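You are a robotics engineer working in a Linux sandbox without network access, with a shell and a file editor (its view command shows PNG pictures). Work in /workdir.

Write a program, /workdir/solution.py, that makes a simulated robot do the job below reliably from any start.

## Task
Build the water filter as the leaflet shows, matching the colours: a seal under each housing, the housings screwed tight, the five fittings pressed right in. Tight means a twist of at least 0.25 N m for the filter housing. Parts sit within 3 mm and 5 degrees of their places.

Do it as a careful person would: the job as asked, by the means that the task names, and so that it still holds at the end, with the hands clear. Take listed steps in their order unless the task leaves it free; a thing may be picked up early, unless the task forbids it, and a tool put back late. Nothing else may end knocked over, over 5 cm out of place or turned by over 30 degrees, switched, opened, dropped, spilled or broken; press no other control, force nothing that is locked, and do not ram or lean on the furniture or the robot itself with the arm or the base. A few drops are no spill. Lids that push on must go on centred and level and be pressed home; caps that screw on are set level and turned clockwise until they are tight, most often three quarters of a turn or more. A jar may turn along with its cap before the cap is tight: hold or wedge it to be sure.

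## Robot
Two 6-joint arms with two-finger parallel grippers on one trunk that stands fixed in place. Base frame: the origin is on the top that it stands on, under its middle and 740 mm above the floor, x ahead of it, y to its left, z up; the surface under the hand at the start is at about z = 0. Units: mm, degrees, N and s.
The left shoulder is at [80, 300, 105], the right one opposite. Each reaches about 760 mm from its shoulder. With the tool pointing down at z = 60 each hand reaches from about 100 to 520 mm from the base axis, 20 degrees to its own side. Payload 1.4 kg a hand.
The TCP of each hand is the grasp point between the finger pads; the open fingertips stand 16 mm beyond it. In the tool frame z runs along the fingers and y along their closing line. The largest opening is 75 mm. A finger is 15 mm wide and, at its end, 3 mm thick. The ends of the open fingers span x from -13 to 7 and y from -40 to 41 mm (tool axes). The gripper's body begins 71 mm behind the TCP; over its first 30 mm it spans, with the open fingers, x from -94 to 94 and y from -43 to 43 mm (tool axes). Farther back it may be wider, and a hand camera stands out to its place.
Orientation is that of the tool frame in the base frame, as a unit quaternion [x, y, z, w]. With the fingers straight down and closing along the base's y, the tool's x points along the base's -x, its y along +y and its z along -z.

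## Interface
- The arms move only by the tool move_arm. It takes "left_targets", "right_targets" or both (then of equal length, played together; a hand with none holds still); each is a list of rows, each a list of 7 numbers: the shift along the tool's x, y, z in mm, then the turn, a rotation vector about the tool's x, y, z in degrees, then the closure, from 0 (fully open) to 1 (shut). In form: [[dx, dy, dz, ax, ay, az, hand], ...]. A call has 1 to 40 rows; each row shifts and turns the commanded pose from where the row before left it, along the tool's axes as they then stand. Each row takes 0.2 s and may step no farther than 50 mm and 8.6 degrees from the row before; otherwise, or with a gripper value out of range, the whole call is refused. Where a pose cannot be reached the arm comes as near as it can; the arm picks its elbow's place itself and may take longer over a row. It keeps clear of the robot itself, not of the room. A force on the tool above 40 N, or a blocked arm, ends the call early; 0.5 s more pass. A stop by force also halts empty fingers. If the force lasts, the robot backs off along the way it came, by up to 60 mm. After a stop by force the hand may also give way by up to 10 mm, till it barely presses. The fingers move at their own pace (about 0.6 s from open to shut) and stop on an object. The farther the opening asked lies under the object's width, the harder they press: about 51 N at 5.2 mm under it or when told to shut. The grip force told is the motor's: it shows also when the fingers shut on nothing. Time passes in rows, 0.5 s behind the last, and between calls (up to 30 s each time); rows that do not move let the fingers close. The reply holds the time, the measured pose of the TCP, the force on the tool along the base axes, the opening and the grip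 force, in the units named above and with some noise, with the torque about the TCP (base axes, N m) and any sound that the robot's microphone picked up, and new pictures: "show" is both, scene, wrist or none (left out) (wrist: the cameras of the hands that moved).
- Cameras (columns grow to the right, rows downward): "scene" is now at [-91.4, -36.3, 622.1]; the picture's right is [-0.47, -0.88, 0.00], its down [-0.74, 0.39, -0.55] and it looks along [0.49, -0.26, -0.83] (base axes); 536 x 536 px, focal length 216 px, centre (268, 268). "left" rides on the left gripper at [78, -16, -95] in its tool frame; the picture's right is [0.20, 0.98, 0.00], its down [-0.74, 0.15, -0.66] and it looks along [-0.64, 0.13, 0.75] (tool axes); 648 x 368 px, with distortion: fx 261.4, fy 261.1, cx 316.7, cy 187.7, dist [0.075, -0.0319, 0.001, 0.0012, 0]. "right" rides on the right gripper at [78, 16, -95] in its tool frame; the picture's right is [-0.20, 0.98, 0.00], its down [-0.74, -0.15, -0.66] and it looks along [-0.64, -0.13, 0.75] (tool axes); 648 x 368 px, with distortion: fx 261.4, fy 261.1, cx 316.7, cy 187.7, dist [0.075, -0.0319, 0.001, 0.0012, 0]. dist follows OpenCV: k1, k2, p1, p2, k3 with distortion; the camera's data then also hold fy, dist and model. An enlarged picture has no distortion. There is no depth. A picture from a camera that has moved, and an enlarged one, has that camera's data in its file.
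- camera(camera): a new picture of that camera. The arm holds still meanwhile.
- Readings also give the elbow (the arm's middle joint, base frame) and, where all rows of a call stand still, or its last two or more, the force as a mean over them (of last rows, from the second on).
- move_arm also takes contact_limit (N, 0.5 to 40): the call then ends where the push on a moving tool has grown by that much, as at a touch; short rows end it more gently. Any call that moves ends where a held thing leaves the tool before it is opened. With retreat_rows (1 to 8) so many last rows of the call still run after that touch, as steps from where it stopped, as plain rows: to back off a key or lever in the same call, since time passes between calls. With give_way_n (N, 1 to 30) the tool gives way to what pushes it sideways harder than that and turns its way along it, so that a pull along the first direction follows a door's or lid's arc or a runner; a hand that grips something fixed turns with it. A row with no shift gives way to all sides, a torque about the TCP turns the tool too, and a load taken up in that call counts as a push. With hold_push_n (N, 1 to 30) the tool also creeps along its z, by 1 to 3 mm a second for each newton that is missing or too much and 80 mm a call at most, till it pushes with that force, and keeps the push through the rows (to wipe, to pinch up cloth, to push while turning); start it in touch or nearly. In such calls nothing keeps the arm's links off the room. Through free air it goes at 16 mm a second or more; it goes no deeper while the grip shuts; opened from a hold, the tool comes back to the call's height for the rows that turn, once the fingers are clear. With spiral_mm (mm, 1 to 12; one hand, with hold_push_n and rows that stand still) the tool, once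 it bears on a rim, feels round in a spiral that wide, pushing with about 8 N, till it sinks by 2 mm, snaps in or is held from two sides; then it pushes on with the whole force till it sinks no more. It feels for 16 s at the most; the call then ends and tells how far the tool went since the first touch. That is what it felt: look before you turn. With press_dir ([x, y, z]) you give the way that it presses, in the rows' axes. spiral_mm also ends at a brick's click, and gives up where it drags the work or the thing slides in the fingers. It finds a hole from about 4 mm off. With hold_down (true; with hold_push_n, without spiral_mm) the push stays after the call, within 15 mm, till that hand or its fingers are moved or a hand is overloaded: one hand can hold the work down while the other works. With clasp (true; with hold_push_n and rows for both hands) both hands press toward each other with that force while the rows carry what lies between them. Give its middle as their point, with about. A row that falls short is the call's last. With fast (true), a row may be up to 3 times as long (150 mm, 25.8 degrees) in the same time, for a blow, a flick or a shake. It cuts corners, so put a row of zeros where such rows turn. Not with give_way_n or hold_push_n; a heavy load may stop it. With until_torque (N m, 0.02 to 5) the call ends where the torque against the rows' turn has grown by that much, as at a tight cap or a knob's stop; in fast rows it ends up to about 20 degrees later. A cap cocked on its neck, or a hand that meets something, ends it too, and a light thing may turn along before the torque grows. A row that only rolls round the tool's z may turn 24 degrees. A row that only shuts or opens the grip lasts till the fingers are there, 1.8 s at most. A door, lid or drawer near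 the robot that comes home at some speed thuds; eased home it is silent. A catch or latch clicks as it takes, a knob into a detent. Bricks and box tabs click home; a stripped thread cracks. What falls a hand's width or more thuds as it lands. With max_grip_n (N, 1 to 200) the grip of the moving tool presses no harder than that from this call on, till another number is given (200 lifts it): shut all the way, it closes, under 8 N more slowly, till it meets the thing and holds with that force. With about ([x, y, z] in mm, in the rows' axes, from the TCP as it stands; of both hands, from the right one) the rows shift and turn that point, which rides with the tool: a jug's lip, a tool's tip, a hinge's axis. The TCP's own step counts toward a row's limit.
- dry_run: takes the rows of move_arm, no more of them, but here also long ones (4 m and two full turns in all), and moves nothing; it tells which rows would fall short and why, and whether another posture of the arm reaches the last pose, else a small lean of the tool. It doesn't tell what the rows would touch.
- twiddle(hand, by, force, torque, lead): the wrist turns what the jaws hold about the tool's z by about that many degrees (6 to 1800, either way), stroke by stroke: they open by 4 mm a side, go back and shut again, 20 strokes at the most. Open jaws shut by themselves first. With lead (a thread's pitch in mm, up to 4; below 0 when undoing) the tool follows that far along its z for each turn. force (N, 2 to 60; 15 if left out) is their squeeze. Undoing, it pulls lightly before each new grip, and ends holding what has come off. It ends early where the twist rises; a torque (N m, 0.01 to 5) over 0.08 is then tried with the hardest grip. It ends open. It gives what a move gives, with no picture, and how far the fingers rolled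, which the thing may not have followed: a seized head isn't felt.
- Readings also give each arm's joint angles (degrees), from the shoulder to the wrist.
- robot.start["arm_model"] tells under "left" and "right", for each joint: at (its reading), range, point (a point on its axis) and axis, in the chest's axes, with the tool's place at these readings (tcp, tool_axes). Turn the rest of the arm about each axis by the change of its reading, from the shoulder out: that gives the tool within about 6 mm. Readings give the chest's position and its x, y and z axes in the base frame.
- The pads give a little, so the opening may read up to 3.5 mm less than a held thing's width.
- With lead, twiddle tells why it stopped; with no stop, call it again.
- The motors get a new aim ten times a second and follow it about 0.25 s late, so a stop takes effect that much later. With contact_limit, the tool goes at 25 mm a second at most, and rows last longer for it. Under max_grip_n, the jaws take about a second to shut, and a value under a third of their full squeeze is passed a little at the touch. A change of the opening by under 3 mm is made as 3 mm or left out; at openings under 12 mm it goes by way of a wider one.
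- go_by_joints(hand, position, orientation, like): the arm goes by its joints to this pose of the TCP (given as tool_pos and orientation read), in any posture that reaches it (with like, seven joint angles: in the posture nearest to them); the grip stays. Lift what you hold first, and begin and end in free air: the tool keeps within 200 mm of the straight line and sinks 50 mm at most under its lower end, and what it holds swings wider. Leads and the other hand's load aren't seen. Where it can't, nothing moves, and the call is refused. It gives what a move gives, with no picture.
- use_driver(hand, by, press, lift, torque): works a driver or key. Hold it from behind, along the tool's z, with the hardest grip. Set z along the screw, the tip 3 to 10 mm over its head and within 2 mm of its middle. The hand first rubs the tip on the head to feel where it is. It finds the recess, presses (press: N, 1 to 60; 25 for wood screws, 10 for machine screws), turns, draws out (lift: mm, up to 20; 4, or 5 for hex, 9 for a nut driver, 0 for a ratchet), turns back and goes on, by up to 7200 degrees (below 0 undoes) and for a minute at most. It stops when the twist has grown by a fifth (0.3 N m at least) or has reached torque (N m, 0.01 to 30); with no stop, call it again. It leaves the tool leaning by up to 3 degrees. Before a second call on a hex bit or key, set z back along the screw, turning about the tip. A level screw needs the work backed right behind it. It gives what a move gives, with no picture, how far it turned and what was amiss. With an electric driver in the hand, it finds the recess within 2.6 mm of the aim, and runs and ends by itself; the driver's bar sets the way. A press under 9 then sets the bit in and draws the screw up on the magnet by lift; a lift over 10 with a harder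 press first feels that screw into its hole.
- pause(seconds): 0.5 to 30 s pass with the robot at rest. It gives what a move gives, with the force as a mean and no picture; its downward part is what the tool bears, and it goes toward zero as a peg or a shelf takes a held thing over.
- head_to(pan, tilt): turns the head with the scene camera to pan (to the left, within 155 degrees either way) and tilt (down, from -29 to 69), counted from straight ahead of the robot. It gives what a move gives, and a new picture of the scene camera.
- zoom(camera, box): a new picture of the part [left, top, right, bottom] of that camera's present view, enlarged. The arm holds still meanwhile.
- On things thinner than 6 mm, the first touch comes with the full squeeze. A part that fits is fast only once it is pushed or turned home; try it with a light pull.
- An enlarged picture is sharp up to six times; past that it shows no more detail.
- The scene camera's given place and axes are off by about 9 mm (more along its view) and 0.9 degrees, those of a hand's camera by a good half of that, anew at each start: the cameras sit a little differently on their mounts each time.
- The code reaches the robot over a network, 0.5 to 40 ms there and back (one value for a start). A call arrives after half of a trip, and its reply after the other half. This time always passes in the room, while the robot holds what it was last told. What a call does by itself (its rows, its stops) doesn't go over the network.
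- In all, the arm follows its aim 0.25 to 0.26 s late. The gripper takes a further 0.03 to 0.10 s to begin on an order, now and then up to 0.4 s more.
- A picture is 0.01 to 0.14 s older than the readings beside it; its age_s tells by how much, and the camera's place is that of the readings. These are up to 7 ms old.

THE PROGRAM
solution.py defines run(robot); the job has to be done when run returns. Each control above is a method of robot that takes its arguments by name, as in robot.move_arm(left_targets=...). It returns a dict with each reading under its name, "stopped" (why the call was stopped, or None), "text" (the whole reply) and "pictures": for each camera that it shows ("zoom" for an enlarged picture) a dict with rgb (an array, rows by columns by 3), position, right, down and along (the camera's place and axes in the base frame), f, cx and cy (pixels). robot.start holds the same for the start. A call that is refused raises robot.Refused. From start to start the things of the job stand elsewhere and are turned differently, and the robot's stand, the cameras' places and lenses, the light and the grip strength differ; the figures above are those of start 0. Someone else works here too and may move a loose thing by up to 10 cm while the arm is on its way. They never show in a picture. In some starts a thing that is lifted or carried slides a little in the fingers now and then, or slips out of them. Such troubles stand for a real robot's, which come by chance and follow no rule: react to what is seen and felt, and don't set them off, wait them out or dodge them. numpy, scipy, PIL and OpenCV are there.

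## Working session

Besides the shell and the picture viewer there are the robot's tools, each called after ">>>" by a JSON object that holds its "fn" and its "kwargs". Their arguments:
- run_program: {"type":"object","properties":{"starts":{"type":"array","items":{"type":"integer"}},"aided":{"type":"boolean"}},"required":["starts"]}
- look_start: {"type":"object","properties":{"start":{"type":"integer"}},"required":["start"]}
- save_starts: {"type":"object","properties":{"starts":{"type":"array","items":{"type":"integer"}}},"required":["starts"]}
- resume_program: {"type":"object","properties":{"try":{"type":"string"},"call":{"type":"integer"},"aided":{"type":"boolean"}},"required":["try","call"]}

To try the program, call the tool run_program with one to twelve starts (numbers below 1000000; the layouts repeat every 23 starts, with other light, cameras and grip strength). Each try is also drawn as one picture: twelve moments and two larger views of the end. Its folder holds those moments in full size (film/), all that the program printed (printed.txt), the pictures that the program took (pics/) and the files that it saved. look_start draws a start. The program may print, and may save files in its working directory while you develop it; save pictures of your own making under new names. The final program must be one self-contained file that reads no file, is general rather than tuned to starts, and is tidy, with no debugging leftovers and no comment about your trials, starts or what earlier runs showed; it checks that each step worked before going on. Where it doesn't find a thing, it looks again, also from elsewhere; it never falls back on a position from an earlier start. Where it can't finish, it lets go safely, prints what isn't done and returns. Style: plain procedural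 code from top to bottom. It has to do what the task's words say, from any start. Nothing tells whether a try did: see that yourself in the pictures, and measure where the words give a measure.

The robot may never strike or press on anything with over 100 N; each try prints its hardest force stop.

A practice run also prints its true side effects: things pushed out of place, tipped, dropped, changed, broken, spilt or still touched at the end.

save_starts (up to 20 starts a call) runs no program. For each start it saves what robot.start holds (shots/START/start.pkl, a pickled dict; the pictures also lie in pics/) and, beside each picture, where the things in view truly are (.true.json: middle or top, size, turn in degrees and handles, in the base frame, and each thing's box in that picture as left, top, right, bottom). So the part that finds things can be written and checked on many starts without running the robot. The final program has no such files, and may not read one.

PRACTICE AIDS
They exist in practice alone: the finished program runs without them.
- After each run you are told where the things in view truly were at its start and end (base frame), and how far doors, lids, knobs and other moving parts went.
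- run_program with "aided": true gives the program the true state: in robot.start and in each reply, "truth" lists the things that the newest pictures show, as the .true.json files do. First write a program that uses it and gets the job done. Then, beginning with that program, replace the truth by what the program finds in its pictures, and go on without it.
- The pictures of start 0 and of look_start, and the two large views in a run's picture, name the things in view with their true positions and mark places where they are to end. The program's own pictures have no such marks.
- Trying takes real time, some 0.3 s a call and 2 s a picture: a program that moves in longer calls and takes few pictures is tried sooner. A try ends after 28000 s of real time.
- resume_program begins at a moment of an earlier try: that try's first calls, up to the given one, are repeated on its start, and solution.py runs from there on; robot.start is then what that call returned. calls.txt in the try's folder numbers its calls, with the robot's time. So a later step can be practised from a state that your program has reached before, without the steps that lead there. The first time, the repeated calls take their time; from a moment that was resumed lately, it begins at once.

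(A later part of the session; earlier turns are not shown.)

```bash
cd /workdir && cat src/f_*.py src/g_*.py src/h_*.py
```

```text
# ---------------------------------------------------------------- moving the soft arms

FRICTION = np.radians([.3, .6, .5, .65, .45, .4])  # how far each joint stays behind its aim
STIFFNESS = np.array([80, 80, 80, 10, 10, 10.])  # N m for each radian
# How the true joints differ from their readings: offset, bending under load and play; then the camera's own error.
MODEL = np.r_[np.zeros(6), np.radians([0, .06, .08, .45, .7, .7, -.1, -.05, 0, 0, -.04, -.04]), np.zeros(6)]
MODEL_SPREAD = np.r_[np.radians([2] * 6 + [.01, .08, .1, .3, .3, .4] + [.08] * 6), 3, 3, 3, np.radians([.4] * 3)]


def pose_of(reply, hand):
    T = shift(*reply[hand + '_tool_pos'])
    T[:3, :3] = Rotation.from_quat(reply[hand + '_orientation']).as_matrix()
    return T


def misreading(hand, q, way, model):
    return model[..., :6] + model[..., 6:12] * gravity_load(hand, q) + model[..., 12:18] * way


def spring(hand, q, point):
    """How far each joint's aim has to lie beyond q for each newton of downward push at a point."""
    return -jacobian(hand, q, point)[..., 2] / STIFFNESS


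def take_readings(reply):
    for hand, arm in now.arms.items():
        if hand + '_tool_pos' in reply:
            read = inverse(hand, pose_of(reply, hand))[0]
            arm.went = np.where(abs(read - arm.read) > .2 * DEG, arm.way, arm.went)
            arm.read, arm.q = read, read + misreading(hand, read, arm.went, arm.model)
            arm.tool, arm.opening = forward(hand, arm.q), reply[hand + '_opening']
            arm.force, arm.torque = np.array(reply[hand + '_ft_force']), np.array(reply[hand + '_wrist_torque'])


def order(name, **args):
    reply = getattr(now.robot, name)(**args)
    now.log.append((name, args, {k: v for k, v in reply.items() if k != 'pictures'}))  #dbg
    take_readings(reply)
    return reply


def wake(robot):
    vars(now).update(robot=robot, arms={}, things=[], hints=[], fields=[], seats=[], failures=[], wall=-900, stale=False)
    now.log, now.notes = [], []  #dbg
    for hand in SIDE:
        T = pose_of(robot.start, hand)
        pictures = robot.start['pictures']
        raw = pictures[hand] if hand in pictures else robot.camera(camera=hand)['pictures'][hand]
        q, eye = inverse(hand, T)[0], inv(T) @ camera_pose(raw)
        now.arms[hand] = SimpleNamespace(read=q, aim=q, sag=np.zeros(6), way=np.zeros(6), went=np.zeros(6), closure=0.,
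                                         model=MODEL, told_eye=eye, eye=eye, held=None, in_hand=None, lost=False)
    take_readings(robot.start)


def rows_for(hand, aims, pace):
    """Rows that take the commanded pose through the aims, about pace mm at a time, starting and ending gently."""
    fine = [now.arms[hand].aim]
    for aim in aims:
        fine += list(between(fine[-1], aim, pace))
    fine = np.array(fine)
    steps = np.unique(np.r_[np.arange(len(fine)), np.array([.35, len(fine) - 1.35])[:2 * (pace > 15)]])
    poses = forward(hand, np.stack([np.interp(steps, np.arange(len(fine)), joint) for joint in fine.T], -1))
    rows = []
    for a, b in zip(poses, poses[1:]):
        step = untwist(inv(a) @ b)
        count = int(max(size(step[:3]) / 48, size(step[3:]) / (8.3 * DEG))) + 1
        for k in range(count):
            rows.append([*step[:3] @ twist(step * k / count)[:3, :3] / count, *step[3:] / DEG / count])
    return rows


def send(hand, rows, **options):
    """Plays rows and gives the reply. After a stop the commanded poses are no longer known and are taken from the readings."""
    closure = now.arms[hand].closure
    for k in range(0, len(rows), 40):
        reply = order('move_arm', **{hand + '_targets': [[*map(float, row), closure] for row in rows[k:k + 40]]}, **options)
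        print('STOP', len(now.log), reply['text'][-400:-150] if not reply['stopped'] else '', now.arms[hand].force, now.arms[hand].aim / DEG, (now.arms[hand].aim - now.arms[hand].read) / DEG) if reply['stopped'] or 'out of reach' in reply['text'] else 0  #dbg
        if reply['stopped']:
            for arm in now.arms.values():
                arm.aim, arm.lost = arm.read, True
            require(False, f"the {hand} arm was {reply['stopped'].split(';')[0]}")
        if 'out of reach' in reply['text']:
            now.arms[hand].aim, now.arms[hand].lost = now.arms[hand].read, True
            resync(hand)
            require(False, f'the {hand} arm could not reach a place')
    return reply


def resync(hand):
    """Gives the arm, in free air, a commanded pose that is known exactly."""
    arm = now.arms[hand]
    T = forward(hand, arm.read)
    try:
        order('go_by_joints', hand=hand, position=T[:3, 3].tolist(), orientation=Rotation.from_matrix(T[:3, :3]).as_quat().tolist())
    except now.robot.Refused:
        return
    arm.aim, arm.sag, arm.lost = inverse(hand, T)[0], np.zeros(6), False


def drive(hand, postures, pace=40, press=0, still=1, **options):
    """Takes the true arm through the postures, with its sag and friction allowed for, pushing down with press newtons."""
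    arm, aims = now.arms[hand], []
    point = (0, 0, 12) if arm.held is None else arm.in_hand[:3, 3]
    for before, q, force in zip([arm.q, *postures], postures, np.broadcast_to(press, len(postures))):
        arm.way = np.where(abs(q - before) > .12 * DEG, np.sign(q - before), arm.way)
        push = force * spring(hand, q, apply(forward(hand, q), point))
        aim = q - misreading(hand, q, arm.way, arm.model) + arm.sag + FRICTION * arm.way + push
        aims.append(np.clip(aim, LOW - DEG, HIGH + DEG))
    rows = rows_for(hand, aims, pace) + [[0] * 6] * still
    arm.aim = aims[-1]
    return send(hand, rows, **options)


def short_of(hand, goal):
    return size(now.arms[hand].tool[:3, 3] - goal[:3, 3])


def learn_sag(hand, q, gain):
    """Adds what the arm is short of q to its allowance for sag; False where it is held up by something."""
    arm = now.arms[hand]
    free = short_of(hand, forward(hand, q)) < 9 and size(arm.force) < 9
    if free:
        arm.sag = np.clip(arm.sag + gain * (q - arm.q), -1.2 * DEG, 1.2 * DEG)
    return free


def pinpoint(hand, goal, onward, point, tolerance):
    """Brings a point of the tool closely to its place, with each joint last moving as it will on the way onward."""
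    arm = now.arms[hand]
    q, further = inverse(hand, np.array([goal, onward]))[0]
    way = np.where(abs(further - q) > .15 * DEG, np.sign(further - q), np.where(arm.way, arm.way, 1))
    run_up = q - way * np.radians([.8, .8, .8, 1.2, 1.2, 1.2]) - (further - q) * 6 / size(onward[:3, 3] - goal[:3, 3])
    for _ in range(4):
        drive(hand, [run_up, (run_up + q) / 2, q], 9, still=2)
        miss = size((apply(arm.tool, point) - apply(goal, point)) * [1, 1, .4])
        if not learn_sag(hand, q, .7) or miss < tolerance:
            break


def line(hand, goal):
    """The postures along a straight move of the tool."""
    start = now.arms[hand].tool
    move = untwist(inv(start) @ goal)
    count = int(max(size(move[:3]), size(move[3:]) * 200) / 6) + 1
    q, room = inverse(hand, start @ twist(np.linspace(0, 1, count + 1)[1:, None] * move))
    require(room.min() > -4 * DEG, 'a place is out of reach')
    return q


def carried(hand):
    """The balls of the hand as it is now, with points on what it holds."""
    arm = now.arms[hand]
    balls = hand_balls(hand, max(arm.opening, 75 * (1 - arm.closure)))
    if arm.held is None:
        return balls
    points = apply(arm.in_hand, SHAPES[arm.held.kind]['dots'])
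    return np.r_[balls, np.c_[points, np.ones(len(points))]]


def grip(hand, opening, force=200):
    now.arms[hand].closure = float(np.clip(1 - opening / 75, 0, 1))
    send(hand, [[0] * 6], max_grip_n=force)


def withdraw(hand):
    """Goes gently back and up till the hand is in free air."""
    arm = now.arms[hand]
    path = way_out(hand, arm.q, carried(hand), obstacles(hand))
    if len(path) > 1:
        drive(hand, path[1:], 12)
    if arm.lost:
        resync(hand)


def travel(hand, goal, opening=None):
    """Goes to a posture round all obstacles, with the other arm parked; the fingers change their opening once they are clear."""
    arm = now.arms[hand]
    if goal is not PARK:
        park(other_hand(hand))
        now.goal = hand, forward(hand, goal)
    reopen = opening is not None and abs(opening - 75 * (1 - arm.closure)) > 2
    if arm.lost or reopen:
        withdraw(hand)
    if reopen:
        grip(hand, opening)
    arm.sag = arm.sag / 2
    path = route(hand, arm.q, goal, carried(hand), obstacles(hand))
    require(path is not None, 'there is no clear way')
    drive(hand, path)
    if size((arm.q - goal) * SWEEP) > 11 and size(arm.force) < 7:
        print('  drift', len(now.log), (arm.q - goal) / DEG)  #dbg
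        resync(hand)
        drive(hand, [goal], 12)
    arm.lost = short_of(hand, forward(hand, goal)) > 14
    print('  travel', len(now.log), f'{short_of(hand, forward(hand, goal)):.1f}', arm.force) if short_of(hand, forward(hand, goal)) > 7 else 0  #dbg
    require(not arm.lost, f'the {hand} hand did not get to its place')


def park(hand):
    if size(now.arms[hand].q - PARK) > .15:
        travel(hand, PARK)


def look(hand):
    """A picture from the hand's camera, with the fingers entered as hiding what lies behind them."""
    arm = now.arms[hand]
    raw = order('camera', camera=hand)['pictures'][hand]
    p = picture(raw)
    p['pose'] = arm.tool @ arm.eye
    faces = apply(inv(arm.eye), hand_faces(arm.opening))
    p['screens'].append(screen(p, faces))
    for uv in pixel(p, faces[faces[..., 2].min(1) > 5]):
        cv2.fillConvexPoly(p['known'], np.round(uv).astype(np.int32), 1)
    p['known'] &= p['label'] == COLOURS.index('black')
    now.notes.append(('look', hand, len(now.log), p['pose'], arm.eye, arm.opening, arm.held and arm.held.kind, arm.in_hand, dict(raw, rgb=0)))  #dbg
    return p


# ---------------------------------------------------------------- surveying the table

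WANTED = {'rack': 1, 'board': 1, 'seal': 3, 'yellow': 1, 'orange': 1, 'housing': 3, 'black': 1,
          'knob': 1, 'bung': 1, 'elbow': 1, 'gauge': 1, 'spout': 1}
SURE, CLEAR = .52, .58  # the scores at which a thing counts as found, and as found again
END_FOR_END = shift(0, 0, 106) @ turn(0, np.pi)
DECK_FACES = block((-135, -68, 0), (135, 68, DECK - 1), 'white')[0]


def things_of(*kinds):
    return [thing for thing in now.things if thing.kind in kinds]


def missing():
    return [kind for kind, count in WANTED.items() if len(things_of(kind)) < count]


def middle(thing):
    return apply(thing.pose, SHAPES[thing.kind]['centre'])


def account_for(p, kind, T):
    """Enters a thing into a picture, as something that is explained and that hides what lies behind it."""
    faces = apply(inv(p['pose']) @ T, SHAPES[kind]['faces'])
    p['screens'].append(screen(p, faces))
    if kind == 'base':
        p['screens'].append(screen(p, apply(inv(p['pose']) @ T, DECK_FACES)))
    if kind not in ('rack', 'board'):
        for uv in pixel(p, faces[faces[..., 2].min(1) > 15]):
            cv2.fillConvexPoly(p['known'], np.round(uv).astype(np.int32), 1)


def mask_robot(p):
    """Marks where the robot is in a scene picture, and its black and white parts as explained."""
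    for hand, arm in now.arms.items():
        centres, radii = body_balls(hand, arm.q, hand_balls(hand, 75))
        cover(p, centres, radii + 3, p['shadow'])
    cover_solids(p, FIXTURES, 3, p['shadow'])
    p['known'] |= p['shadow'] * np.isin(p['label'], (COLOURS.index('black'), COLOURS.index('white')))


def plausible(kind, T, but=None):
    """Whether a thing can lie like this: in the room, on something and inside nothing."""
    dots, centre = apply(T, SHAPES[kind]['dots']), apply(T, SHAPES[kind]['centre'])
    others = [thing for thing in now.things if thing is not but and thing.pose is not None]
    solids = FIXTURES + solids_of('base', now.base) + [solid for it in others for solid in solids_of(it.kind, it.pose)]
    gap = np.min([distance(solid, np.r_[[centre], dots]) for solid in solids], 0)
    i, j = np.clip((centre - CELLS[0, 0])[:2] // CELL, 0, np.array(CELLS.shape[:2]) - 1).astype(int)
    return (centre[0] > 0 and centre[1] > now.wall and all(field[i, j] > 0 for _, _, field in now.fields[:1])
            and gap[0] > 0 and min(dots[:, 2].min(), gap.min()) < 6
            and all(size(centre - middle(it)) > 45 for it in others if it.kind == kind))


def candidates(kind, p, near, within):
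    """Likely poses of a thing with their scores, for one height of what it lies on after the other."""
    if kind == 'spout':
        for rack in things_of('rack'):
            score, T = settle('rack', rack.pose, dict(p, screens=p['screens'][:1]), [10, 6, 4, 2, 1], (20, 20, 2, .5, .5, 9))
            hole = (T if score > .4 else rack.pose) @ shift(*RACK_HOLES[0][:2], 8)
            fits = [settle(kind, hole @ turn(2, yaw * DEG) @ turn(0, 3 * DEG), p, [6, 4, 2.5, 1.5], (.5, .5, .3, .5, .5, 8))
                    for yaw in range(0, 360, 15)]
            yield [(1.1 * score, T) for score, T in fits]
        near, within = next(((spot, 250) for what, spot, radius in now.hints[::-1] if what == kind and radius > 50), (near, 0))
    for floor in {'seal': (16, 0, DECK), 'rack': (0,), 'board': (0,)}.get(kind, (0, 27)):
        found = detect(kind, p, near, within, floor, 5 + 5 * WANTED[kind], 1 if floor < 20 else 5)
        yield found + [settle(kind, T @ turn(2, np.pi), p, [5, 3, 2]) for _, T in found[:kind == 'rack']]


def check_ends(p, thing):
    """Turns a housing's pose end for end if the picture shows that its mouth was taken for its bottom; the bottom is plain."""
    camera = apply(inv(thing.pose), p['pose'][:3, 3])
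    spots = np.mgrid[-21:22, -21:22, :1].reshape(3, -1).T
    spots = spots[size(spots) < 21] + 106 * UP * (camera[2] > 53)
    points = apply(inv(p['pose']) @ thing.pose, spots)
    uv = pixel(p, points)
    shown = in_view(p, uv) & ~hidden(p, points, p['screens']) & (labels(p, uv[None], 'shadow')[0] == 0)
    if shown.mean() > .6 and abs(camera[2] - 53) - 53 > .35 * size(points[0]):
        u, v = np.round(uv[shown]).astype(int).T
        shades, ramp = np.log(p['image'][v, u] + 4), np.c_[spots[shown, :2], np.ones(len(u))]
        rough = np.sqrt((size(shades - ramp @ np.linalg.lstsq(ramp, shades, rcond=None)[0]) ** 2).mean())
        print('  ends', len(now.log), f'{rough:.2f}', 'bottom' if camera[2] > 53 else 'mouth', middle(thing))  #dbg
        if not .14 < rough < .26:
            thing.doubtful = False
            if (rough < .2) != (camera[2] > 53):
                thing.pose = thing.pose @ END_FOR_END


def find_things(p, near, within):
    """Adds the missing things that the picture shows, and notes where it shows something like them."""
    for kind in missing():
        for fits in candidates(kind, p, near, within):
            for score, T in sorted(fits, key=lambda fit: -fit[0]):
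                if kind in missing() and score > .3 and plausible(kind, T):
                    print('  found', kind, f'{score:.2f}', apply(T, SHAPES[kind]['centre']), T[:3, 2]) if score > SURE else 0  #dbg
                    if score > SURE:
                        now.things.append(SimpleNamespace(kind=kind, pose=T, seat=None, doubtful=kind == 'housing',
                                                          trouble=dict.fromkeys(SIDE, 0)))
                        if kind == 'housing':
                            check_ends(p, now.things[-1])
                        account_for(p, kind, T)
                    else:
                        now.hints.append((kind, apply(T, SHAPES[kind]['centre']), 25))
            if kind not in missing():
                break


def disc(radius):
    return cv2.getStructuringElement(cv2.MORPH_ELLIPSE, (2 * radius + 1, 2 * radius + 1))


def map_room(p):
    """Maps the wall on the right, the leaflets and the low clutter, and notes what the robot hides."""
    def seen_at(mask, z):
        uv = pixel(p, apply(inv(p['pose']), CELLS + [0, 0, z]))
        return labels(dict(mask=mask.astype(np.uint8)), uv, 'mask')

    def field(cells):
        return cv2.distanceTransform(1 - cells.astype(np.uint8), cv2.DIST_L2, 5).clip(0, 999) * CELL

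    explained = p['shadow'].copy()
    cover_solids(p, solids_of('base', now.base) + [s for t in now.things for s in solids_of(t.kind, t.pose)], 9, explained)
    table = np.isin(p['label'], (COLOURS.index('table'), COLOURS.index('clear')))
    white = cv2.morphologyEx(seen_at((p['label'] == COLOURS.index('white')) > explained, 0), cv2.MORPH_OPEN, disc(1))
    _, groups, stats, _ = cv2.connectedComponentsWithStats(cv2.morphologyEx(white, cv2.MORPH_CLOSE, disc(2)))
    tall = (groups > 0) & (stats[groups, 4] * CELL ** 2 > 3e4) & (CELLS[..., 0] > 150)
    free = cv2.morphologyEx(seen_at(table, 0), cv2.MORPH_OPEN, disc(2))
    _, groups, stats, _ = cv2.connectedComponentsWithStats(free)
    rows = ((groups > 0) & (stats[groups, 4] * CELL ** 2 > 1e4))[(CELLS[:, 0, 0] > 150) & (CELLS[:, 0, 0] < 650)]
    now.wall = np.quantile(CELLS[0, rows.argmax(1), 1], .25)
    sheets = cv2.morphologyEx(np.uint8(tall & (CELLS[..., 1] > now.wall + 40)), cv2.MORPH_CLOSE, disc(10))
    count, groups = cv2.connectedComponents(sheets)
    tall = CELLS[..., 0] > 740
    for i, j in (np.nonzero(groups == k) for k in range(1, count)):
        tall[i.min():, max(j[(i + .7 * j).argmin()] - 2, 0):j[(i - .7 * j).argmin()] + 3] = True
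    other = ~table > explained
    low = seen_at(other, 0) & (field(tall | sheets) > 12) & (CELLS[..., 1] > now.wall + 20) & (CELLS[..., 0] > 100)
    low = cv2.morphologyEx(np.uint8(low), cv2.MORPH_OPEN, disc(1))
    other = cv2.morphologyEx(np.uint8(~table), cv2.MORPH_CLOSE, disc(int(p['f'] / 90)))
    now.fields = [(450, .6, field(tall))]
    for top in (25, 50, 85):
        now.fields.append((top, 0, field(low)))
        low = low & seen_at(other, top) & seen_at(other, top - 12)
    now.unseen = seen_at(explained, 10)


def mosaic():
    """The table as the scene camera sees it, put together from pictures enlarged four times."""
    raw = order('camera', camera='scene')['pictures']['scene']
    whole, side = picture(raw), len(raw['rgb'])
    corners = [(20, 330, 0), (20, -680, 0), (680, 420, 0), (680, -680, 0), (560, 0, 130), (300, 420, 0)]
    uv = pixel(whole, apply(inv(whole['pose']), corners))
    counts = np.minimum(np.ceil(np.ptp(uv, axis=0) / (side // 4) - .15), 4).astype(int)
    left, top = np.clip((uv.min(0) + uv.max(0) - counts * (side // 4)) / 2, 0, side - counts * (side // 4)).astype(int).tolist()
    rgb = np.zeros((counts[1] * side, counts[0] * side, 3), np.uint8)
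    for i, j in np.ndindex(*counts):
        u, v = left + i * (side // 4), top + j * (side // 4)
        tile = order('zoom', camera='scene', box=[u, v, u + side // 4, v + side // 4])['pictures']['zoom']['rgb']
        gain = raw['rgb'][v:v + side // 4, u:u + side // 4].mean((0, 1)) / tile.mean((0, 1))
        rgb[j * side:(j + 1) * side, i * side:(i + 1) * side] = np.clip(cv2.resize(tile, (side, side)) * gain, 0, 255)
    return picture(dict(raw, rgb=rgb, f=raw['f'] * 4, cx=(raw['cx'] - left) * 4, cy=(raw['cy'] - top) * 4))


def survey():
    """Raises the arms out of the view, finds the base and the things round it and maps the room."""
    for hand in SIDE:
        resync(hand)
        drive(hand, [PARK])
    for pan, tilt in ((-15, 56), (-30, 50), (0, 62)):
        order('head_to', pan=pan, tilt=tilt)
        scene = mosaic()
        found = detect('base', scene, np.array([280, -150]), 500, loose=6)
        if found and found[0][0] > SURE:
            now.base = levelled(found[0][1])
            scene['pose'] = now.base @ inv(found[0][1]) @ scene['pose']
            mask_robot(scene)
            account_for(scene, 'base', now.base)
            find_things(scene, now.base[:3, 3], 520)
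            map_room(scene)
            now.scene = scene
            return
    require(False, 'the filter base is not to be seen')


# ---------------------------------------------------------------- finding out where the hands truly are

def sight_base(p, unsure):
    """The base's pose in a hand picture, in the camera's frame, with its score and information."""
    m, view = WHOLE_BASE, inv(p['pose'])
    spread = np.array([3, 3, 3, .6, .6, .6]) * unsure
    T, score, info = track(m, view @ now.base, p, [8, 5, 3, 2, 1.2], belief(now.base, m['centre'], spread))
    if score < .5:
        guesses = [S for _, S in detect('base', p, apply(now.base, m['anchor']), 130, loose=8)[:1]]
        for S in guesses + [now.base @ turn(2, a) @ shift(13, 0, 0) @ turn(2, -a) for a in np.arange(7) * 2 * np.pi / 7]:
            again = track(m, view @ S, p, [9, 5, 3, 2, 1.2], belief(S, m['centre'], spread * [9, 9, 1, 1, 1, 9]))
            if again[1] > score + .05:
                T, score, info = again
    now.notes.append(('fit', len(now.log), 'base', T, score))  #dbg
    return T, score, info


def fit_arms(sightings, first):
    """Fits the models of both arms and the base's place to all sightings of the base."""
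    spread = np.r_[MODEL_SPREAD, MODEL_SPREAD, 12, 12, .5, .001, .001, 1.2 * DEG]

    def misses(x):
        v, out = x * spread, [x]
        for k, hand in enumerate(SIDE):
            if sightings[hand]:
                read, way, seen, weight = (np.array(column) for column in zip(*sightings[hand]))
                model = MODEL + v[..., None, 24 * k:24 * k + 24]
                camera = forward(hand, read + misreading(hand, read, way, model)) @ now.arms[hand].told_eye @ twist(model[..., 18:])
                miss = untwist(inv(camera @ seen) @ first @ twist(v[..., None, 48:]))
                out.append((weight @ miss[..., None]).reshape(x.shape[:-1] + (-1,)))
        return np.concatenate(out, -1)

    fit = least_squares(misses, np.zeros(54), lambda x: (misses(x + 1e-4 * np.eye(54)) - misses(x)).T / 1e-4,
                        loss='soft_l1', f_scale=2, max_nfev=25)
    v = fit.x * spread
    now.base = levelled(first @ twist(v[48:]))
    for k, (hand, arm) in enumerate(now.arms.items()):
        arm.model = MODEL + v[24 * k:24 * k + 24]
        arm.eye = arm.told_eye @ twist(arm.model[18:])
        arm.q = arm.read + misreading(hand, arm.read, arm.went, arm.model)
        arm.tool = forward(hand, arm.q)
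    now.notes.append(('arms', fit.cost, v, fit.fun[54:]))  #dbg


def calibrate():
    """Looks at the base from many postures of each arm; what the scene camera placed follows the base's correction."""
    sightings, first = {hand: [] for hand in SIDE}, now.base
    for hand, arm in now.arms.items():
        choice = np.zeros((0, 6))
        for far, gap in ((270, 60), (380, 60), (270, 45), (380, 45), (520, 60), (270, 30)):
            if len(choice) < 40:
                choice = np.r_[choice, viewpoints(hand, apply(now.base, (0, 0, 40)), far - 110, far, 50 * DEG, gap)]
        visited = [np.median(choice, 0) if len(choice) else PARK]
        while len(visited) <= min(12, len(choice)) and len(sightings[hand]) < 8:
            apart = np.min([size((choice - q) * [3, 1.5, 1.5, 1, 1, .7]) for q in visited], 0)
            visited.append(choice[apart.argmin() if len(visited) == 1 else (apart - .25 * size(choice - arm.q)).argmax()])
            if attempt(travel, hand, visited[-1]):
                T, score, info = sight_base(look(hand), 6 if len(sightings[hand]) < 3 else 2)
                if score > .5:
                    doubt = 2 * np.linalg.inv(info + 1e-6 * np.eye(6)) + np.diag([.5] * 3 + [.1 * DEG] * 3) ** 2
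                    sightings[hand].append((arm.read, arm.went, T, np.linalg.cholesky(np.linalg.inv(doubt)).T))
                    fit_arms(sightings, first)
        arm.usable = len(sightings[hand]) >= 4
        print('calibrated', hand, len(now.log), len(sightings[hand]), len(visited) - 1, [n[1] for n in now.notes if n[0] == 'arms'][-1:])  #dbg
    correction = now.base @ inv(first)
    now.scene['pose'] = correction @ now.scene['pose']
    for thing in now.things:
        thing.pose = correction @ thing.pose
    map_room(now.scene)
```

```bash
cd /workdir && cat src/i_*.py src/j_*.py
```

```text
# ---------------------------------------------------------------- choosing how to hold a thing

SPINS = turn(2, np.arange(24) * 15 * DEG)
LIFT = 25
RELAY_COST = 4
TIGHTEST = np.array([-4, -2, -9, 3])  # the least gaps, and room at the joints, that are considered at all


def own_gap(kind, tools, balls):
    centres = balls[:, :3] @ np.swapaxes(tools[..., :3, :3], -1, -2) + tools[..., None, :3, 3]
    return np.min([(distance(solid, centres) - balls[:, 3]).min(-1) for solid in SHAPES[kind]['solids']], 0)


def ways_off(kind, G, width, opening, cost):
    """A grip with each way in which the hand can come off the thing: straight back, or sideways if that is shorter."""
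    found, steps = [], np.arange(20, 105, 5)[:, None]
    for way in ((0, 0, -1), (-.94, 0, -.34), (.94, 0, -.34)):
        clear = own_gap(kind, G @ shift(*(steps * way).T), hand_balls('right', width / 2)) > 3
        far = steps[clear.argmax() if clear.any() else -1] + 8
        if not found or far < size(found[0].back) - 10 and own_gap(kind, G @ shift(*far * way / 2), hand_balls('right', opening)) > 3:
            found.append(SimpleNamespace(tool=G, width=width, opening=opening, cost=cost + .5 * bool(found), back=far * way, odd=False))
        if size(found[0].back) < 55:
            break
    return found


def all_grasps(kind, grips):
    """The grips in which the open hand is clear of the thing and only the fingertips touch it when they close."""
    def fits(G, width, opening):
        backs = hand_balls('right', width)
        return own_gap(kind, G, hand_balls('right', min(opening + 3, 75))) > 3.5 and own_gap(kind, G, backs[backs[:, 2] < -15]) > -1

    return np.array([grasp for G, width, opening, cost in grips if kind == 'seal' or fits(G, width, opening)
                     for grasp in ways_off(kind, G, width, opening, cost)])


GRASPS = {kind: all_grasps(kind, m['grips']) for kind, m in SHAPES.items() if m['grips']}


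def hands():
    return [hand for hand, arm in now.arms.items() if arm.usable]


def lowest(tools, balls):
    return (tools[..., 2, :3] @ balls[:, :3].T + tools[..., 2, 3:] - balls[:, 3]).min(-1)


def rate(hand, tools, backs, balls, rise, solids, slack=0):
    """What it costs to have the tool at these poses, to rise from there and to back off; inf where it cannot.

    With slack, poses that fail by less than that many mm or degrees get a cost too.
    """
    cost, ok = np.full(len(tools), np.inf), np.nonzero(lowest(tools, balls) > .5)[0]
    if len(ok):
        ok = ok[inverse(hand, tools[ok])[1] > (3 - slack) * DEG]
    if not len(ok):
        return cost
    tools, backs = tools[ok], backs[ok]
    poses = [tools] + [tools @ shift(*backs.T * part) for part in (1, .5) if backs.any()]
    q, room = inverse(hand, np.stack(poses + [raised(tools, rise / part) for part in (1, 2) if rise > 50 * (part - 1)]))
    gap = np.c_[np.full((len(ok), 3), 99.), room.min(0) / DEG]
    for postures in q:
        left = (gap > TIGHTEST - slack).all(1)
        if left.any():
            gap[left, :3] = np.minimum(gap[left, :3], clearance(hand, postures[left], balls, solids))
    view = np.arcsin(tools[:, 2, :3] @ unit(now.arms[hand].eye[:3, 3])) / DEG
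    tips, rest, _, room = gap.T
    short = np.c_[(9 - tips) / 4, (1 - tips) * 1.5, (18 - rest) / 5, 4 - rest, (14 - room) / 8, 4 - room, (36 - view) / 20]
    cost[ok] = np.where((gap > TIGHTEST - slack).all(1), (np.maximum(short, 0) ** 2).sum(1), np.inf)
    for T in (T for who, T in now.failures if who == hand):
        askew = 3 - (tools[:, :3, :3] * T[:3, :3]).sum((1, 2))
        cost[ok] += 3 * np.exp(-(size(tools[:, :3, 3] - T[:3, 3]) / 150) ** 2 - askew / (20 * DEG) ** 2)
    return cost


def rate_holds(hand, thing, poses, grasps, rise, spare=99):
    """The cost of holding a thing at each of the poses by each of the grasps (the last axis)."""
    cost, solids = np.full(poses.shape[:-2] + (len(grasps),), np.inf), obstacles(hand, [thing])
    openings = np.array([min(grasp.width + spare, grasp.opening) for grasp in grasps])
    for opening in np.unique(openings):
        some, balls = np.nonzero(openings == opening)[0], hand_balls(hand, opening)
        tools = poses[..., None, :, :] @ np.array([grasps[k].tool for k in some])
        backs = np.resize([grasps[k].back for k in some], tools.shape[:-2] + (3,))
        balls = balls[balls[:, 2] < -8] if thing.kind == 'seal' else balls
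        cost[..., some] = rate(hand, tools.reshape(-1, 4, 4), backs.reshape(-1, 3), balls, rise, solids).reshape(tools.shape[:-2])
    return cost


def spun(kind, poses):
    """The poses, each turned about the thing's axis in all the ways that make no difference."""
    return poses[..., None, :, :] @ (SPINS if SHAPES[kind]['round'] else SPINS[:1])


def afloat(kind, poses):
    """The poses, raised where a thing appears to be sunk in the table; the hand that saw it there has that much more room."""
    return raised(poses, np.maximum(-(poses[..., 2, :3] @ SHAPES[kind]['fine'].T).min(-1) - poses[..., 2, 3], 0))


def rate_picks(hand, thing, poses, grasps):
    return rate_holds(hand, thing, spun(thing.kind, afloat(thing.kind, poses)), grasps, LIFT) + [grasp.cost for grasp in grasps]


def rate_pushes(hand, poses, grasps, force=36):
    """The cost of pushing on a thing at each of the poses by each of the grasps; over 20 where the arm would refuse."""
    q = inverse(hand, poses[..., None, :, :] @ np.array([grasp.tool for grasp in grasps]))[0]
    beyond = force * spring(hand, q, poses[..., None, :3, 3])
    refused = (leeway(hand, q + beyond) < 8) | (inverse(hand, forward(hand, q + beyond))[1] < 0)
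    ahead = size((forward(hand, q + beyond) - forward(hand, q))[..., :3, 3])
    return (size(beyond[..., 3:]) / (14 * DEG)) ** 2 + (ahead / 120) ** 2 + 20 * refused


def rate_view(kind, camera):
    """What it costs that a camera at this pose from a held thing misses the seat under it, or cannot tell how it tilts."""
    _, down, along = apply(inv(camera), (0, 0, -10))
    head_on = {'housing': 55 - size(camera[:2, 3]), 'spout': 36 - abs(camera[0, 3])}.get(kind, 0)
    return min(max(-down / max(along, 1) - .4, 0) / .1, 5) ** 2 + (max(head_on, 0) / 12) ** 2


def rate_seats(hand, thing, seat, grasps):
    """The cost of each spin (rows) and grasp at the seat; a thing that is not round has to be turned right afterwards."""
    m, poses = SHAPES[thing.kind], raised(now.base @ seat.pose, seat.short) @ SPINS
    cost = rate_holds(hand, thing, poses, grasps, seat.rise - seat.short, 9)
    if thing.kind in SOCKETS:
        cost += np.minimum(rate_pushes(hand, poses, grasps) / 2, 5) + rate_pushes(hand, poses, grasps, seat.push)
    cost += [rate_view(thing.kind, grasp.tool @ now.arms[hand].eye) for grasp in grasps]
    if not m['round']:
        top = m['dots'][m['dots'][:, 2] > 24]
        gap = gaps(np.swapaxes(poses[:, :3, :3] @ top.T, 1, 2) + poses[:, None, :3, 3], np.ones(len(top)), obstacles(hand, [thing]))
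        angle = abs(untwist(SPINS)[:, 5])
        cost += np.where(gap.min(1) > 6, 2.5 * (angle > 0) + angle, np.inf)[:, None]
    return cost


def cheapest(cost, count):
    order = np.argsort(cost)[:count]
    return order[np.isfinite(cost[order])]


def straddled(m, local, margin):
    """The leftmost and rightmost of a thing's points that lie between the fingers, taken as larger by a margin."""
    points = m['fine'] @ np.swapaxes(local[:, :3, :3], 1, 2) + local[:, None, :3, 3]
    x, y, z = np.moveaxis(points, -1, 0)
    inside = (x < 7 + margin) & (x > np.interp(z, FINGER_Z, FINGER_BACK) - margin) & (z < 16 + margin)
    weights = [np.exp(np.where(inside, side * y, -99) / .7) for side in (-1, 1)]
    return [(weight[..., None] * points).sum(1) / weight.sum(1)[:, None] for weight in weights]


def odd_grasps(hand, thing):
    """Grasps at any angle, on any part of a fitting, that get it out of a narrow place; found by trying and improving."""
    m, solids, back = SHAPES[thing.kind], obstacles(hand, [thing]), np.array([0, 0, -40])
    pose, reach = afloat(thing.kind, thing.pose), np.array([16, 16, 6, np.pi, 40 * DEG, 65 * DEG, 5, 4])
    tries = RNG.uniform(-1, 1, (6000, 8)) * reach
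    for spread in (.16, .12, .08, .06, .04, .03, .02, 0):
        yaw, roll, pitch, spare, aside = tries[:, 3:].T
        tools = (shift(*(apply(pose, m['anchor']) + tries[:, :3]).T) @ turn(2, yaw) @ turn(0, roll)
                 @ turn(1, np.pi + pitch) @ shift(0, 0, -11))
        left, right = (end[:, 1] for end in straddled(m, inv(tools) @ pose, 2))
        tools, openings = tools @ shift(0, (left + right) / 2 + aside, 0), np.clip((right - left + 14 + spare) // 3 * 3, 15, 75)
        cost = np.zeros(len(tries))
        for opening in np.unique(openings):
            some, balls = openings == opening, hand_balls(hand, opening)
            tools[some] = raised(tools[some], np.maximum(1 - lowest(tools[some], balls), 0))
            cost[some] = rate(hand, tools[some], np.resize(back, (some.sum(), 3)), balls, LIFT, solids, 400 * max(spread - .03, 0))
        (left, right), (one, other) = (straddled(m, inv(tools) @ pose, margin) for margin in (2, -3))
        width, own = other[:, 1] - one[:, 1], 4
        for fault in (np.maximum(6 - openings / 2 - left[:, 1], 0) / 2, np.maximum(6 - openings / 2 + right[:, 1], 0) / 2,
                      (right[:, 1] - left[:, 1] - width) / 1.5, size((other - one)[:, ::2]) / np.maximum(width, .1) / .2,
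                      (one + other)[:, 1] / 6, np.maximum(8 - width, 0)):
            own = own + fault ** 2
        best = cheapest(cost + own, 24)
        if not len(best):
            return []
        tries = np.r_[tries[best], tries[best].repeat(25, 0) + RNG.normal(0, spread, (25 * len(best), 8)) * [20, 20, 12, 2, 1, 1.5, 10, 8]]
    return [SimpleNamespace(tool=inv(pose) @ tools[k], width=width[k], opening=openings[k], cost=own[k], back=back, odd=True)
            for k in best[:4]]


def free_places(thing, rest, count):
    """Poses in which a thing can rest like this on the table, with room all round."""
    m, poses = SHAPES[thing.kind], turn(2, RNG.uniform(0, 2 * np.pi, 12 * count)) @ rest
    poses[:, :2, 3] += RNG.uniform((110, -560), (560, 240), (12 * count, 2)) - poses[:, :2, :3] @ m['centre']
    dots = np.swapaxes(poses[:, :3, :3] @ m['dots'].T, 1, 2) + poses[:, None, :3, 3]
    return poses[gaps(dots, np.full(len(m['dots']), 6.), obstacles('right', [thing])).min(1) > ROOMY - 1][:count]


def plan_relay(thing, seat, options, enough, rests):
    """Of options (hand, grasps, their costs): the best way to lay a thing down where it can be taken to its seat."""
    grasps, best = GRASPS[thing.kind], None
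    seats = {hand: rate_seats(hand, thing, seat, grasps).min(0) for hand in hands()}
    for batch in range(12):
        rest = rests[batch % len(rests)]
        above = [lowest(spun(thing.kind, rest) @ grasp.tool, hand_balls('right', grasp.opening)).max() > .5 for grasp in grasps]
        places = free_places(thing, rest, 70)
        there = [rate_holds(hand, thing, spun(thing.kind, raised(places, 2)), held, LIFT, 9) + cost for hand, held, cost in options]
        ok = cheapest(np.min([cost.min((1, 2)) for cost in there], 0), 40)
        onward = np.full(len(ok), 40.) + abs(places[ok, 1, 3] - now.base[1, 3]) / 50
        for hand, at_seat in seats.items():
            some = cheapest(np.where(above, at_seat + [grasp.cost for grasp in grasps] + 2 * RNG.random(len(grasps)), np.inf), 16)
            if len(some) and len(ok):
                cost = rate_picks(hand, thing, places[ok], grasps[some]) + at_seat[some]
                onward = np.minimum(onward, cost.min((1, 2)))
        for (hand, held, _), cost in zip(options, there):
            total = cost[ok] + onward[:, None, None] + RELAY_COST + 3 * (thing.kind in SOCKETS and rest[2, 2] > .9)
            if total.min(initial=np.inf) < (best.cost if best else np.inf):
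                k, spin, g = np.unravel_index(total.argmin(), total.shape)
                best = SimpleNamespace(cost=total.min(), thing=thing, hand=hand, grasp=held[g], place=spun(thing.kind, places[ok[k]])[spin])
        if best and batch and best.cost < enough + min(cost.min() for cost in seats.values()) + batch / 2:
            break
    return best


def plan_fetch(things, seat):
    """The best thing, hand and grasp for a seat, going there at once or by way of a place on the table."""
    grasps, plans, options = GRASPS[things[0].kind], [], {}
    seats = {hand: rate_seats(hand, things[0], seat, grasps).min(0) for hand in hands()}
    for k, thing in enumerate(things):
        picks = {hand: rate_picks(hand, thing, thing.pose, grasps).min(0) + thing.trouble[hand] for hand in hands()}
        cramped = thing.kind in SOCKETS and thing.kind != 'spout' and min(cost.min() for cost in picks.values()) > 9
        for hand, cost in picks.items():
            plans += [SimpleNamespace(cost=(cost + seats[hand])[g], thing=thing, hand=hand, grasp=grasps[g], place=None)
                      for g in cheapest(cost + seats[hand], 1)]
            some = np.r_[grasps[cheapest(cost + RNG.random(len(cost)), 14)], odd_grasps(hand, thing) if cramped else []]
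            if len(some):
                options.setdefault(k, []).append((hand, some, rate_picks(hand, thing, thing.pose, some).min(0) + thing.trouble[hand]))
    for k, choice in options.items():
        least = min(cost.min() for _, _, cost in choice) + RELAY_COST + 2
        if all(plan.cost > least + min(cost.min() for cost in seats.values()) for plan in plans):
            plans += filter(None, [plan_relay(things[k], seat, choice, least, SHAPES[things[k].kind]['rests'][:2])])
    return min(plans, key=lambda plan: plan.cost, default=None)


# ---------------------------------------------------------------- finding things again

def sight_held(hand, p):
    """Finds the held thing in its hand's picture, where it may have slid, and tells whether it is still there."""
    arm = now.arms[hand]
    kind, view, down = arm.held.kind, inv(arm.eye), -arm.tool[2, :3] * [1, 0, 1]
    m, small = SHAPES[kind], kind in SOCKETS and kind != 'spout'
    spread = (3, 3, 2, 8, 8, 8) if kind == 'seal' else (2, 1, 2, 1.5, 1.5, 2) if kind in SOCKETS else (3, 1, 3, 2, 6, 2)

    def fit(guess, handicap):
        prior = belief(guess, inv(guess)[:3, 3], spread, m['round'] or kind == 'spout')
        T, score, _ = track(m, view @ guess, p, [6, 4, 2.5, 1.5, 1][small:], prior)
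        return score - handicap, T

    fits = [fit(arm.in_hand, 0)]
    if fits[0][0] < (.36 if small else .55):
        fits += [fit(shift(*slide * down) @ turn(1, tilt * DEG) @ arm.in_hand @ turn(2, swing * DEG), .2 if small else .08)
                 for slide in (-7, 0, 7, 14, 21) for tilt in (-12, 0, 12) for swing in ((-15, 0, 15) if kind == 'spout' else (0,))]
    score, T = max(fits, key=lambda found: found[0])
    print('  held', len(now.log), f'{score:.2f}', untwist(arm.eye @ T @ inv(arm.in_hand))[:3], f'{angle_between((arm.eye @ T)[:3, 2], arm.in_hand[:3, 2]) / DEG:.1f}', arm.opening)  #dbg
    now.notes.append(('fit', len(now.log), kind, T, score))  #dbg
    if arm.opening > 3 and score > .28:
        arm.in_hand = arm.eye @ T
    return arm.opening > (3 if score > .28 else max(3, .7 * arm.width))


def move_base(T):
    for thing in now.things:
        if thing.seat:
            thing.pose = T @ inv(now.base) @ thing.pose
    now.base = T


def forget(thing, spot):
    now.things = [it for it in now.things if it is not thing]
    now.hints.append((thing.kind, spot, 110))
    now.stale = True


def review(p, but=None):
    """Notices tall loose things that are no longer where they were."""
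    for thing in things_of('housing', *NECKS):
        if thing is not but and not thing.seat and thing.pose is not None:
            shown, share = agreement(p, thing.kind, thing.pose)
            print('  review', len(now.log), thing.kind, middle(thing), f'{shown:.2f} {share:.2f}') if shown > .6 and share < .45 else 0  #dbg
            if shown > .6 and share < .2:
                forget(thing, middle(thing))


def observe(hand, but=None):
    """A hand picture with all that is known entered in it, but for one thing; 'base' is the base's pose as it shows it."""
    arm, p = now.arms[hand], look(hand)
    if arm.held:
        p['held'] = sight_held(hand, p)
        account_for(p, arm.held.kind, arm.tool @ arm.in_hand)
    for thing in now.things:
        if thing is not but and thing.pose is not None:
            account_for(p, thing.kind, thing.pose)
    T, score, info = sight_base(p, 1)
    p['base'], p['base seen'] = p['pose'] @ T if score > .35 else now.base, score > .35
    moved = untwist(inv(now.base) @ p['base'])
    doubt = np.diag(np.linalg.inv(info[np.ix_([0, 1, 5], [0, 1, 5])] + 1e-6 * np.eye(3))) ** .5 / [.5, .5, .25 * DEG]
    trusty = score > .5 and doubt.max() < 1 and size(arm.force) < 7 and size(p['base'][:3, 3] - p['pose'][:3, 3]) < 330
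    if trusty and (size(moved[:2]) > 4 or abs(moved[5]) > 1.5 * DEG):
        print('  BASE MOVED', len(now.log), f'{score:.2f}', moved * [1, 1, 1, 57, 57, 57])  #dbg
        move_base(levelled(p['base']))
    p['base shown'] = agreement(p, 'base', now.base)[0]
    account_for(p, 'base', p['base'])
    p['base score'] = score  #dbg
    review(p, but)
    return p


def resight(p, thing, enough):
    """Finds a loose thing again in a picture, where it was or near there; tells whether it did so with enough of a score."""
    def merit(score, T):
        return score + .3 * (agreement(p, kind, T)[1] - .5)

    kind = thing.kind
    score, T = settle(kind, thing.pose, p, [10, 6, 4, 2.5, 1.5, 1], (20, 20, 1.5, 2, 2, 90))
    score = merit(score, T) - .2 * (kind == 'spout')
    for fits in candidates(kind, p, middle(thing), 130):
        for other, S in fits:
            apart = size(apply(S, SHAPES[kind]['centre']) - middle(thing))
            if other > .25 and (apart < 40 or score < .4) and merit(other, S) - .05 > score and plausible(kind, S, thing):
                score, T = merit(other, S) - .05, S
        if score > SURE + .1:
            break
    print('  seen', len(now.log), kind, f'{score:.2f} {agreement(p, kind, T)[1]:.2f}', apply(T, SHAPES[kind]['centre']), apply(T, SHAPES[kind]['centre']) - middle(thing), T[:3, 2])  #dbg
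    now.notes.append(('fit', len(now.log), kind, inv(p['pose']) @ T, score))  #dbg
    if score > enough and kind == 'housing':
        along = T[:3, 2] @ thing.pose[:3, 2]
        thing.pose, thing.doubtful = T @ END_FOR_END if along < 0 else T, thing.doubtful or abs(along) < .8
        check_ends(p, thing)
    elif score > enough:
        thing.pose = T
    return score > enough


def stand_off(hand, thing):
    """Brings a hand's camera to where it sees a thing well, this hand's if it can; gives that hand."""
    near = 120 + SHAPES[thing.kind]['reach'] / 2
    for far, steep in ((near + 110, 55), (near + 200, 75)):
        for viewer in sorted(hands(), key=lambda other: other != hand):
            choice = viewpoints(viewer, middle(thing), near, far, steep * DEG, 25)
            if len(choice) and attempt(travel, viewer, choice[abs(size((choice - now.arms[viewer].q) * SWEEP) - 160).argmin()]):
                return viewer
    return hand


def relocate(hand, thing):
    """Finds a loose thing again from here or else from nearby, or gives it up for lost; tells whether it was found."""
    if resight(observe(hand, thing), thing, CLEAR - .12 * (thing.kind == 'spout')):
        return True
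    if resight(observe(stand_off(hand, thing), thing), thing, .42):
        return True
    forget(thing, middle(thing))
    return False


def look_into(thing):
    """Looks at one end of a housing, to tell its mouth from its bottom."""
    options = [(abs(unit((forward(hand, q) @ now.arms[hand].eye)[:3, 3] - middle(thing)) @ thing.pose[:3, 2]), hand, q)
               for hand in hands() for q in viewpoints(hand, middle(thing), 190, 300, 60 * DEG, 45)]
    for _, hand, q in sorted(options, key=lambda option: -option[0] - RNG.uniform(0, .1))[:3]:
        if thing.doubtful and attempt(travel, hand, q) and not relocate(hand, thing):
            break
    thing.doubtful = False


def overview(p):
    """Enters the robot and all that is known into a scene picture."""
    p['pose'] = now.scene['pose']
    mask_robot(p)
    account_for(p, 'base', now.base)
    for thing in now.things:
        account_for(p, thing.kind, thing.pose)
    return p


def rescan():
    """Parks the arms and goes over the table again with the scene camera."""
    for hand in SIDE:
        park(hand)
    find_things(overview(mosaic()), now.base[:3, 3], 520)
    now.stale = False


def in_sight(camera, spots, tops):
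    """How well a hand's camera at this pose shows each of the spots, given the heights of what stands on the table."""
    x, y, z = apply(inv(camera), spots).T
    shown = (abs(x) < z) & (y > -.6 * z) & (y < .25 * z)
    for height in (20, 28, 45, 70, 100, 135):
        point = spots + (camera[:3, 3] - spots) * (height - spots[:, 2:]) / (camera[2, 3] - spots[:, 2:])
        i, j = np.clip((point - CELLS[0, 0])[:, :2] / CELL + .5, 0, np.array(tops.shape) - 1).astype(int).T
        shown &= tops[i, j] < height
    return shown * np.clip((480 - size(spots - camera[:3, 3])) / 240, 0, 1)


def search(views):
    """Looks for the missing things with the hands' cameras, where they are likeliest to be."""
    tops, solids = np.zeros(CELLS.shape[:2]), obstacles('right')
    for height in (4, 20, 28, 45, 70, 100, 135):
        tops[np.min([distance(solid, CELLS + [0, 0, height]) for solid in solids], 0) < 0] = height
    x, y = CELLS[..., 0], CELLS[..., 1]
    spaced = (x % 20 == 0) & (y % 20 == 0) & (x > 20) & (y > now.wall) & (y < 300) & (now.fields[0][2] > 0) & (tops < 40)
    spots = CELLS[spaced] + (tops[spaced, None] + 8) * UP
    usual, left = (.06 + now.unseen[spaced] + (now.fields[1][2][spaced] < 9)) * (tops[spaced] == 0) + .02, np.ones(len(spots))
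    for _ in range(views):
        if not missing():
            break
        hope = left * (usual + sum(np.exp(-(size(spots - spot) / radius) ** 2) * 3000 / radius ** 1.7
                                   for kind, spot, radius in now.hints if kind in missing()))
        options = [(hand, q, in_sight(forward(hand, q) @ now.arms[hand].eye, spots, tops))
                   for spot in RNG.choice(spots, 5, p=hope / hope.sum()) for hand in hands()
                   for q in viewpoints(hand, spot, 170, 340, 55 * DEG, 45)[:25]]
        if options:
            hand, q, shown = max(options, key=lambda option: option[2] @ hope)
            left *= 1 - .85 * shown
            print('  search', len(now.log), hand, missing(), (shown * hope) @ spots / (shown @ hope), f'{shown @ hope:.0f} of {hope.sum():.0f}')  #dbg
            if attempt(travel, hand, q):
                find_things(observe(hand), forward(hand, q)[:3, 3], 420)
    now.hints = [hint for hint in now.hints if hint[0] in missing()]
    map_room(now.scene)
```

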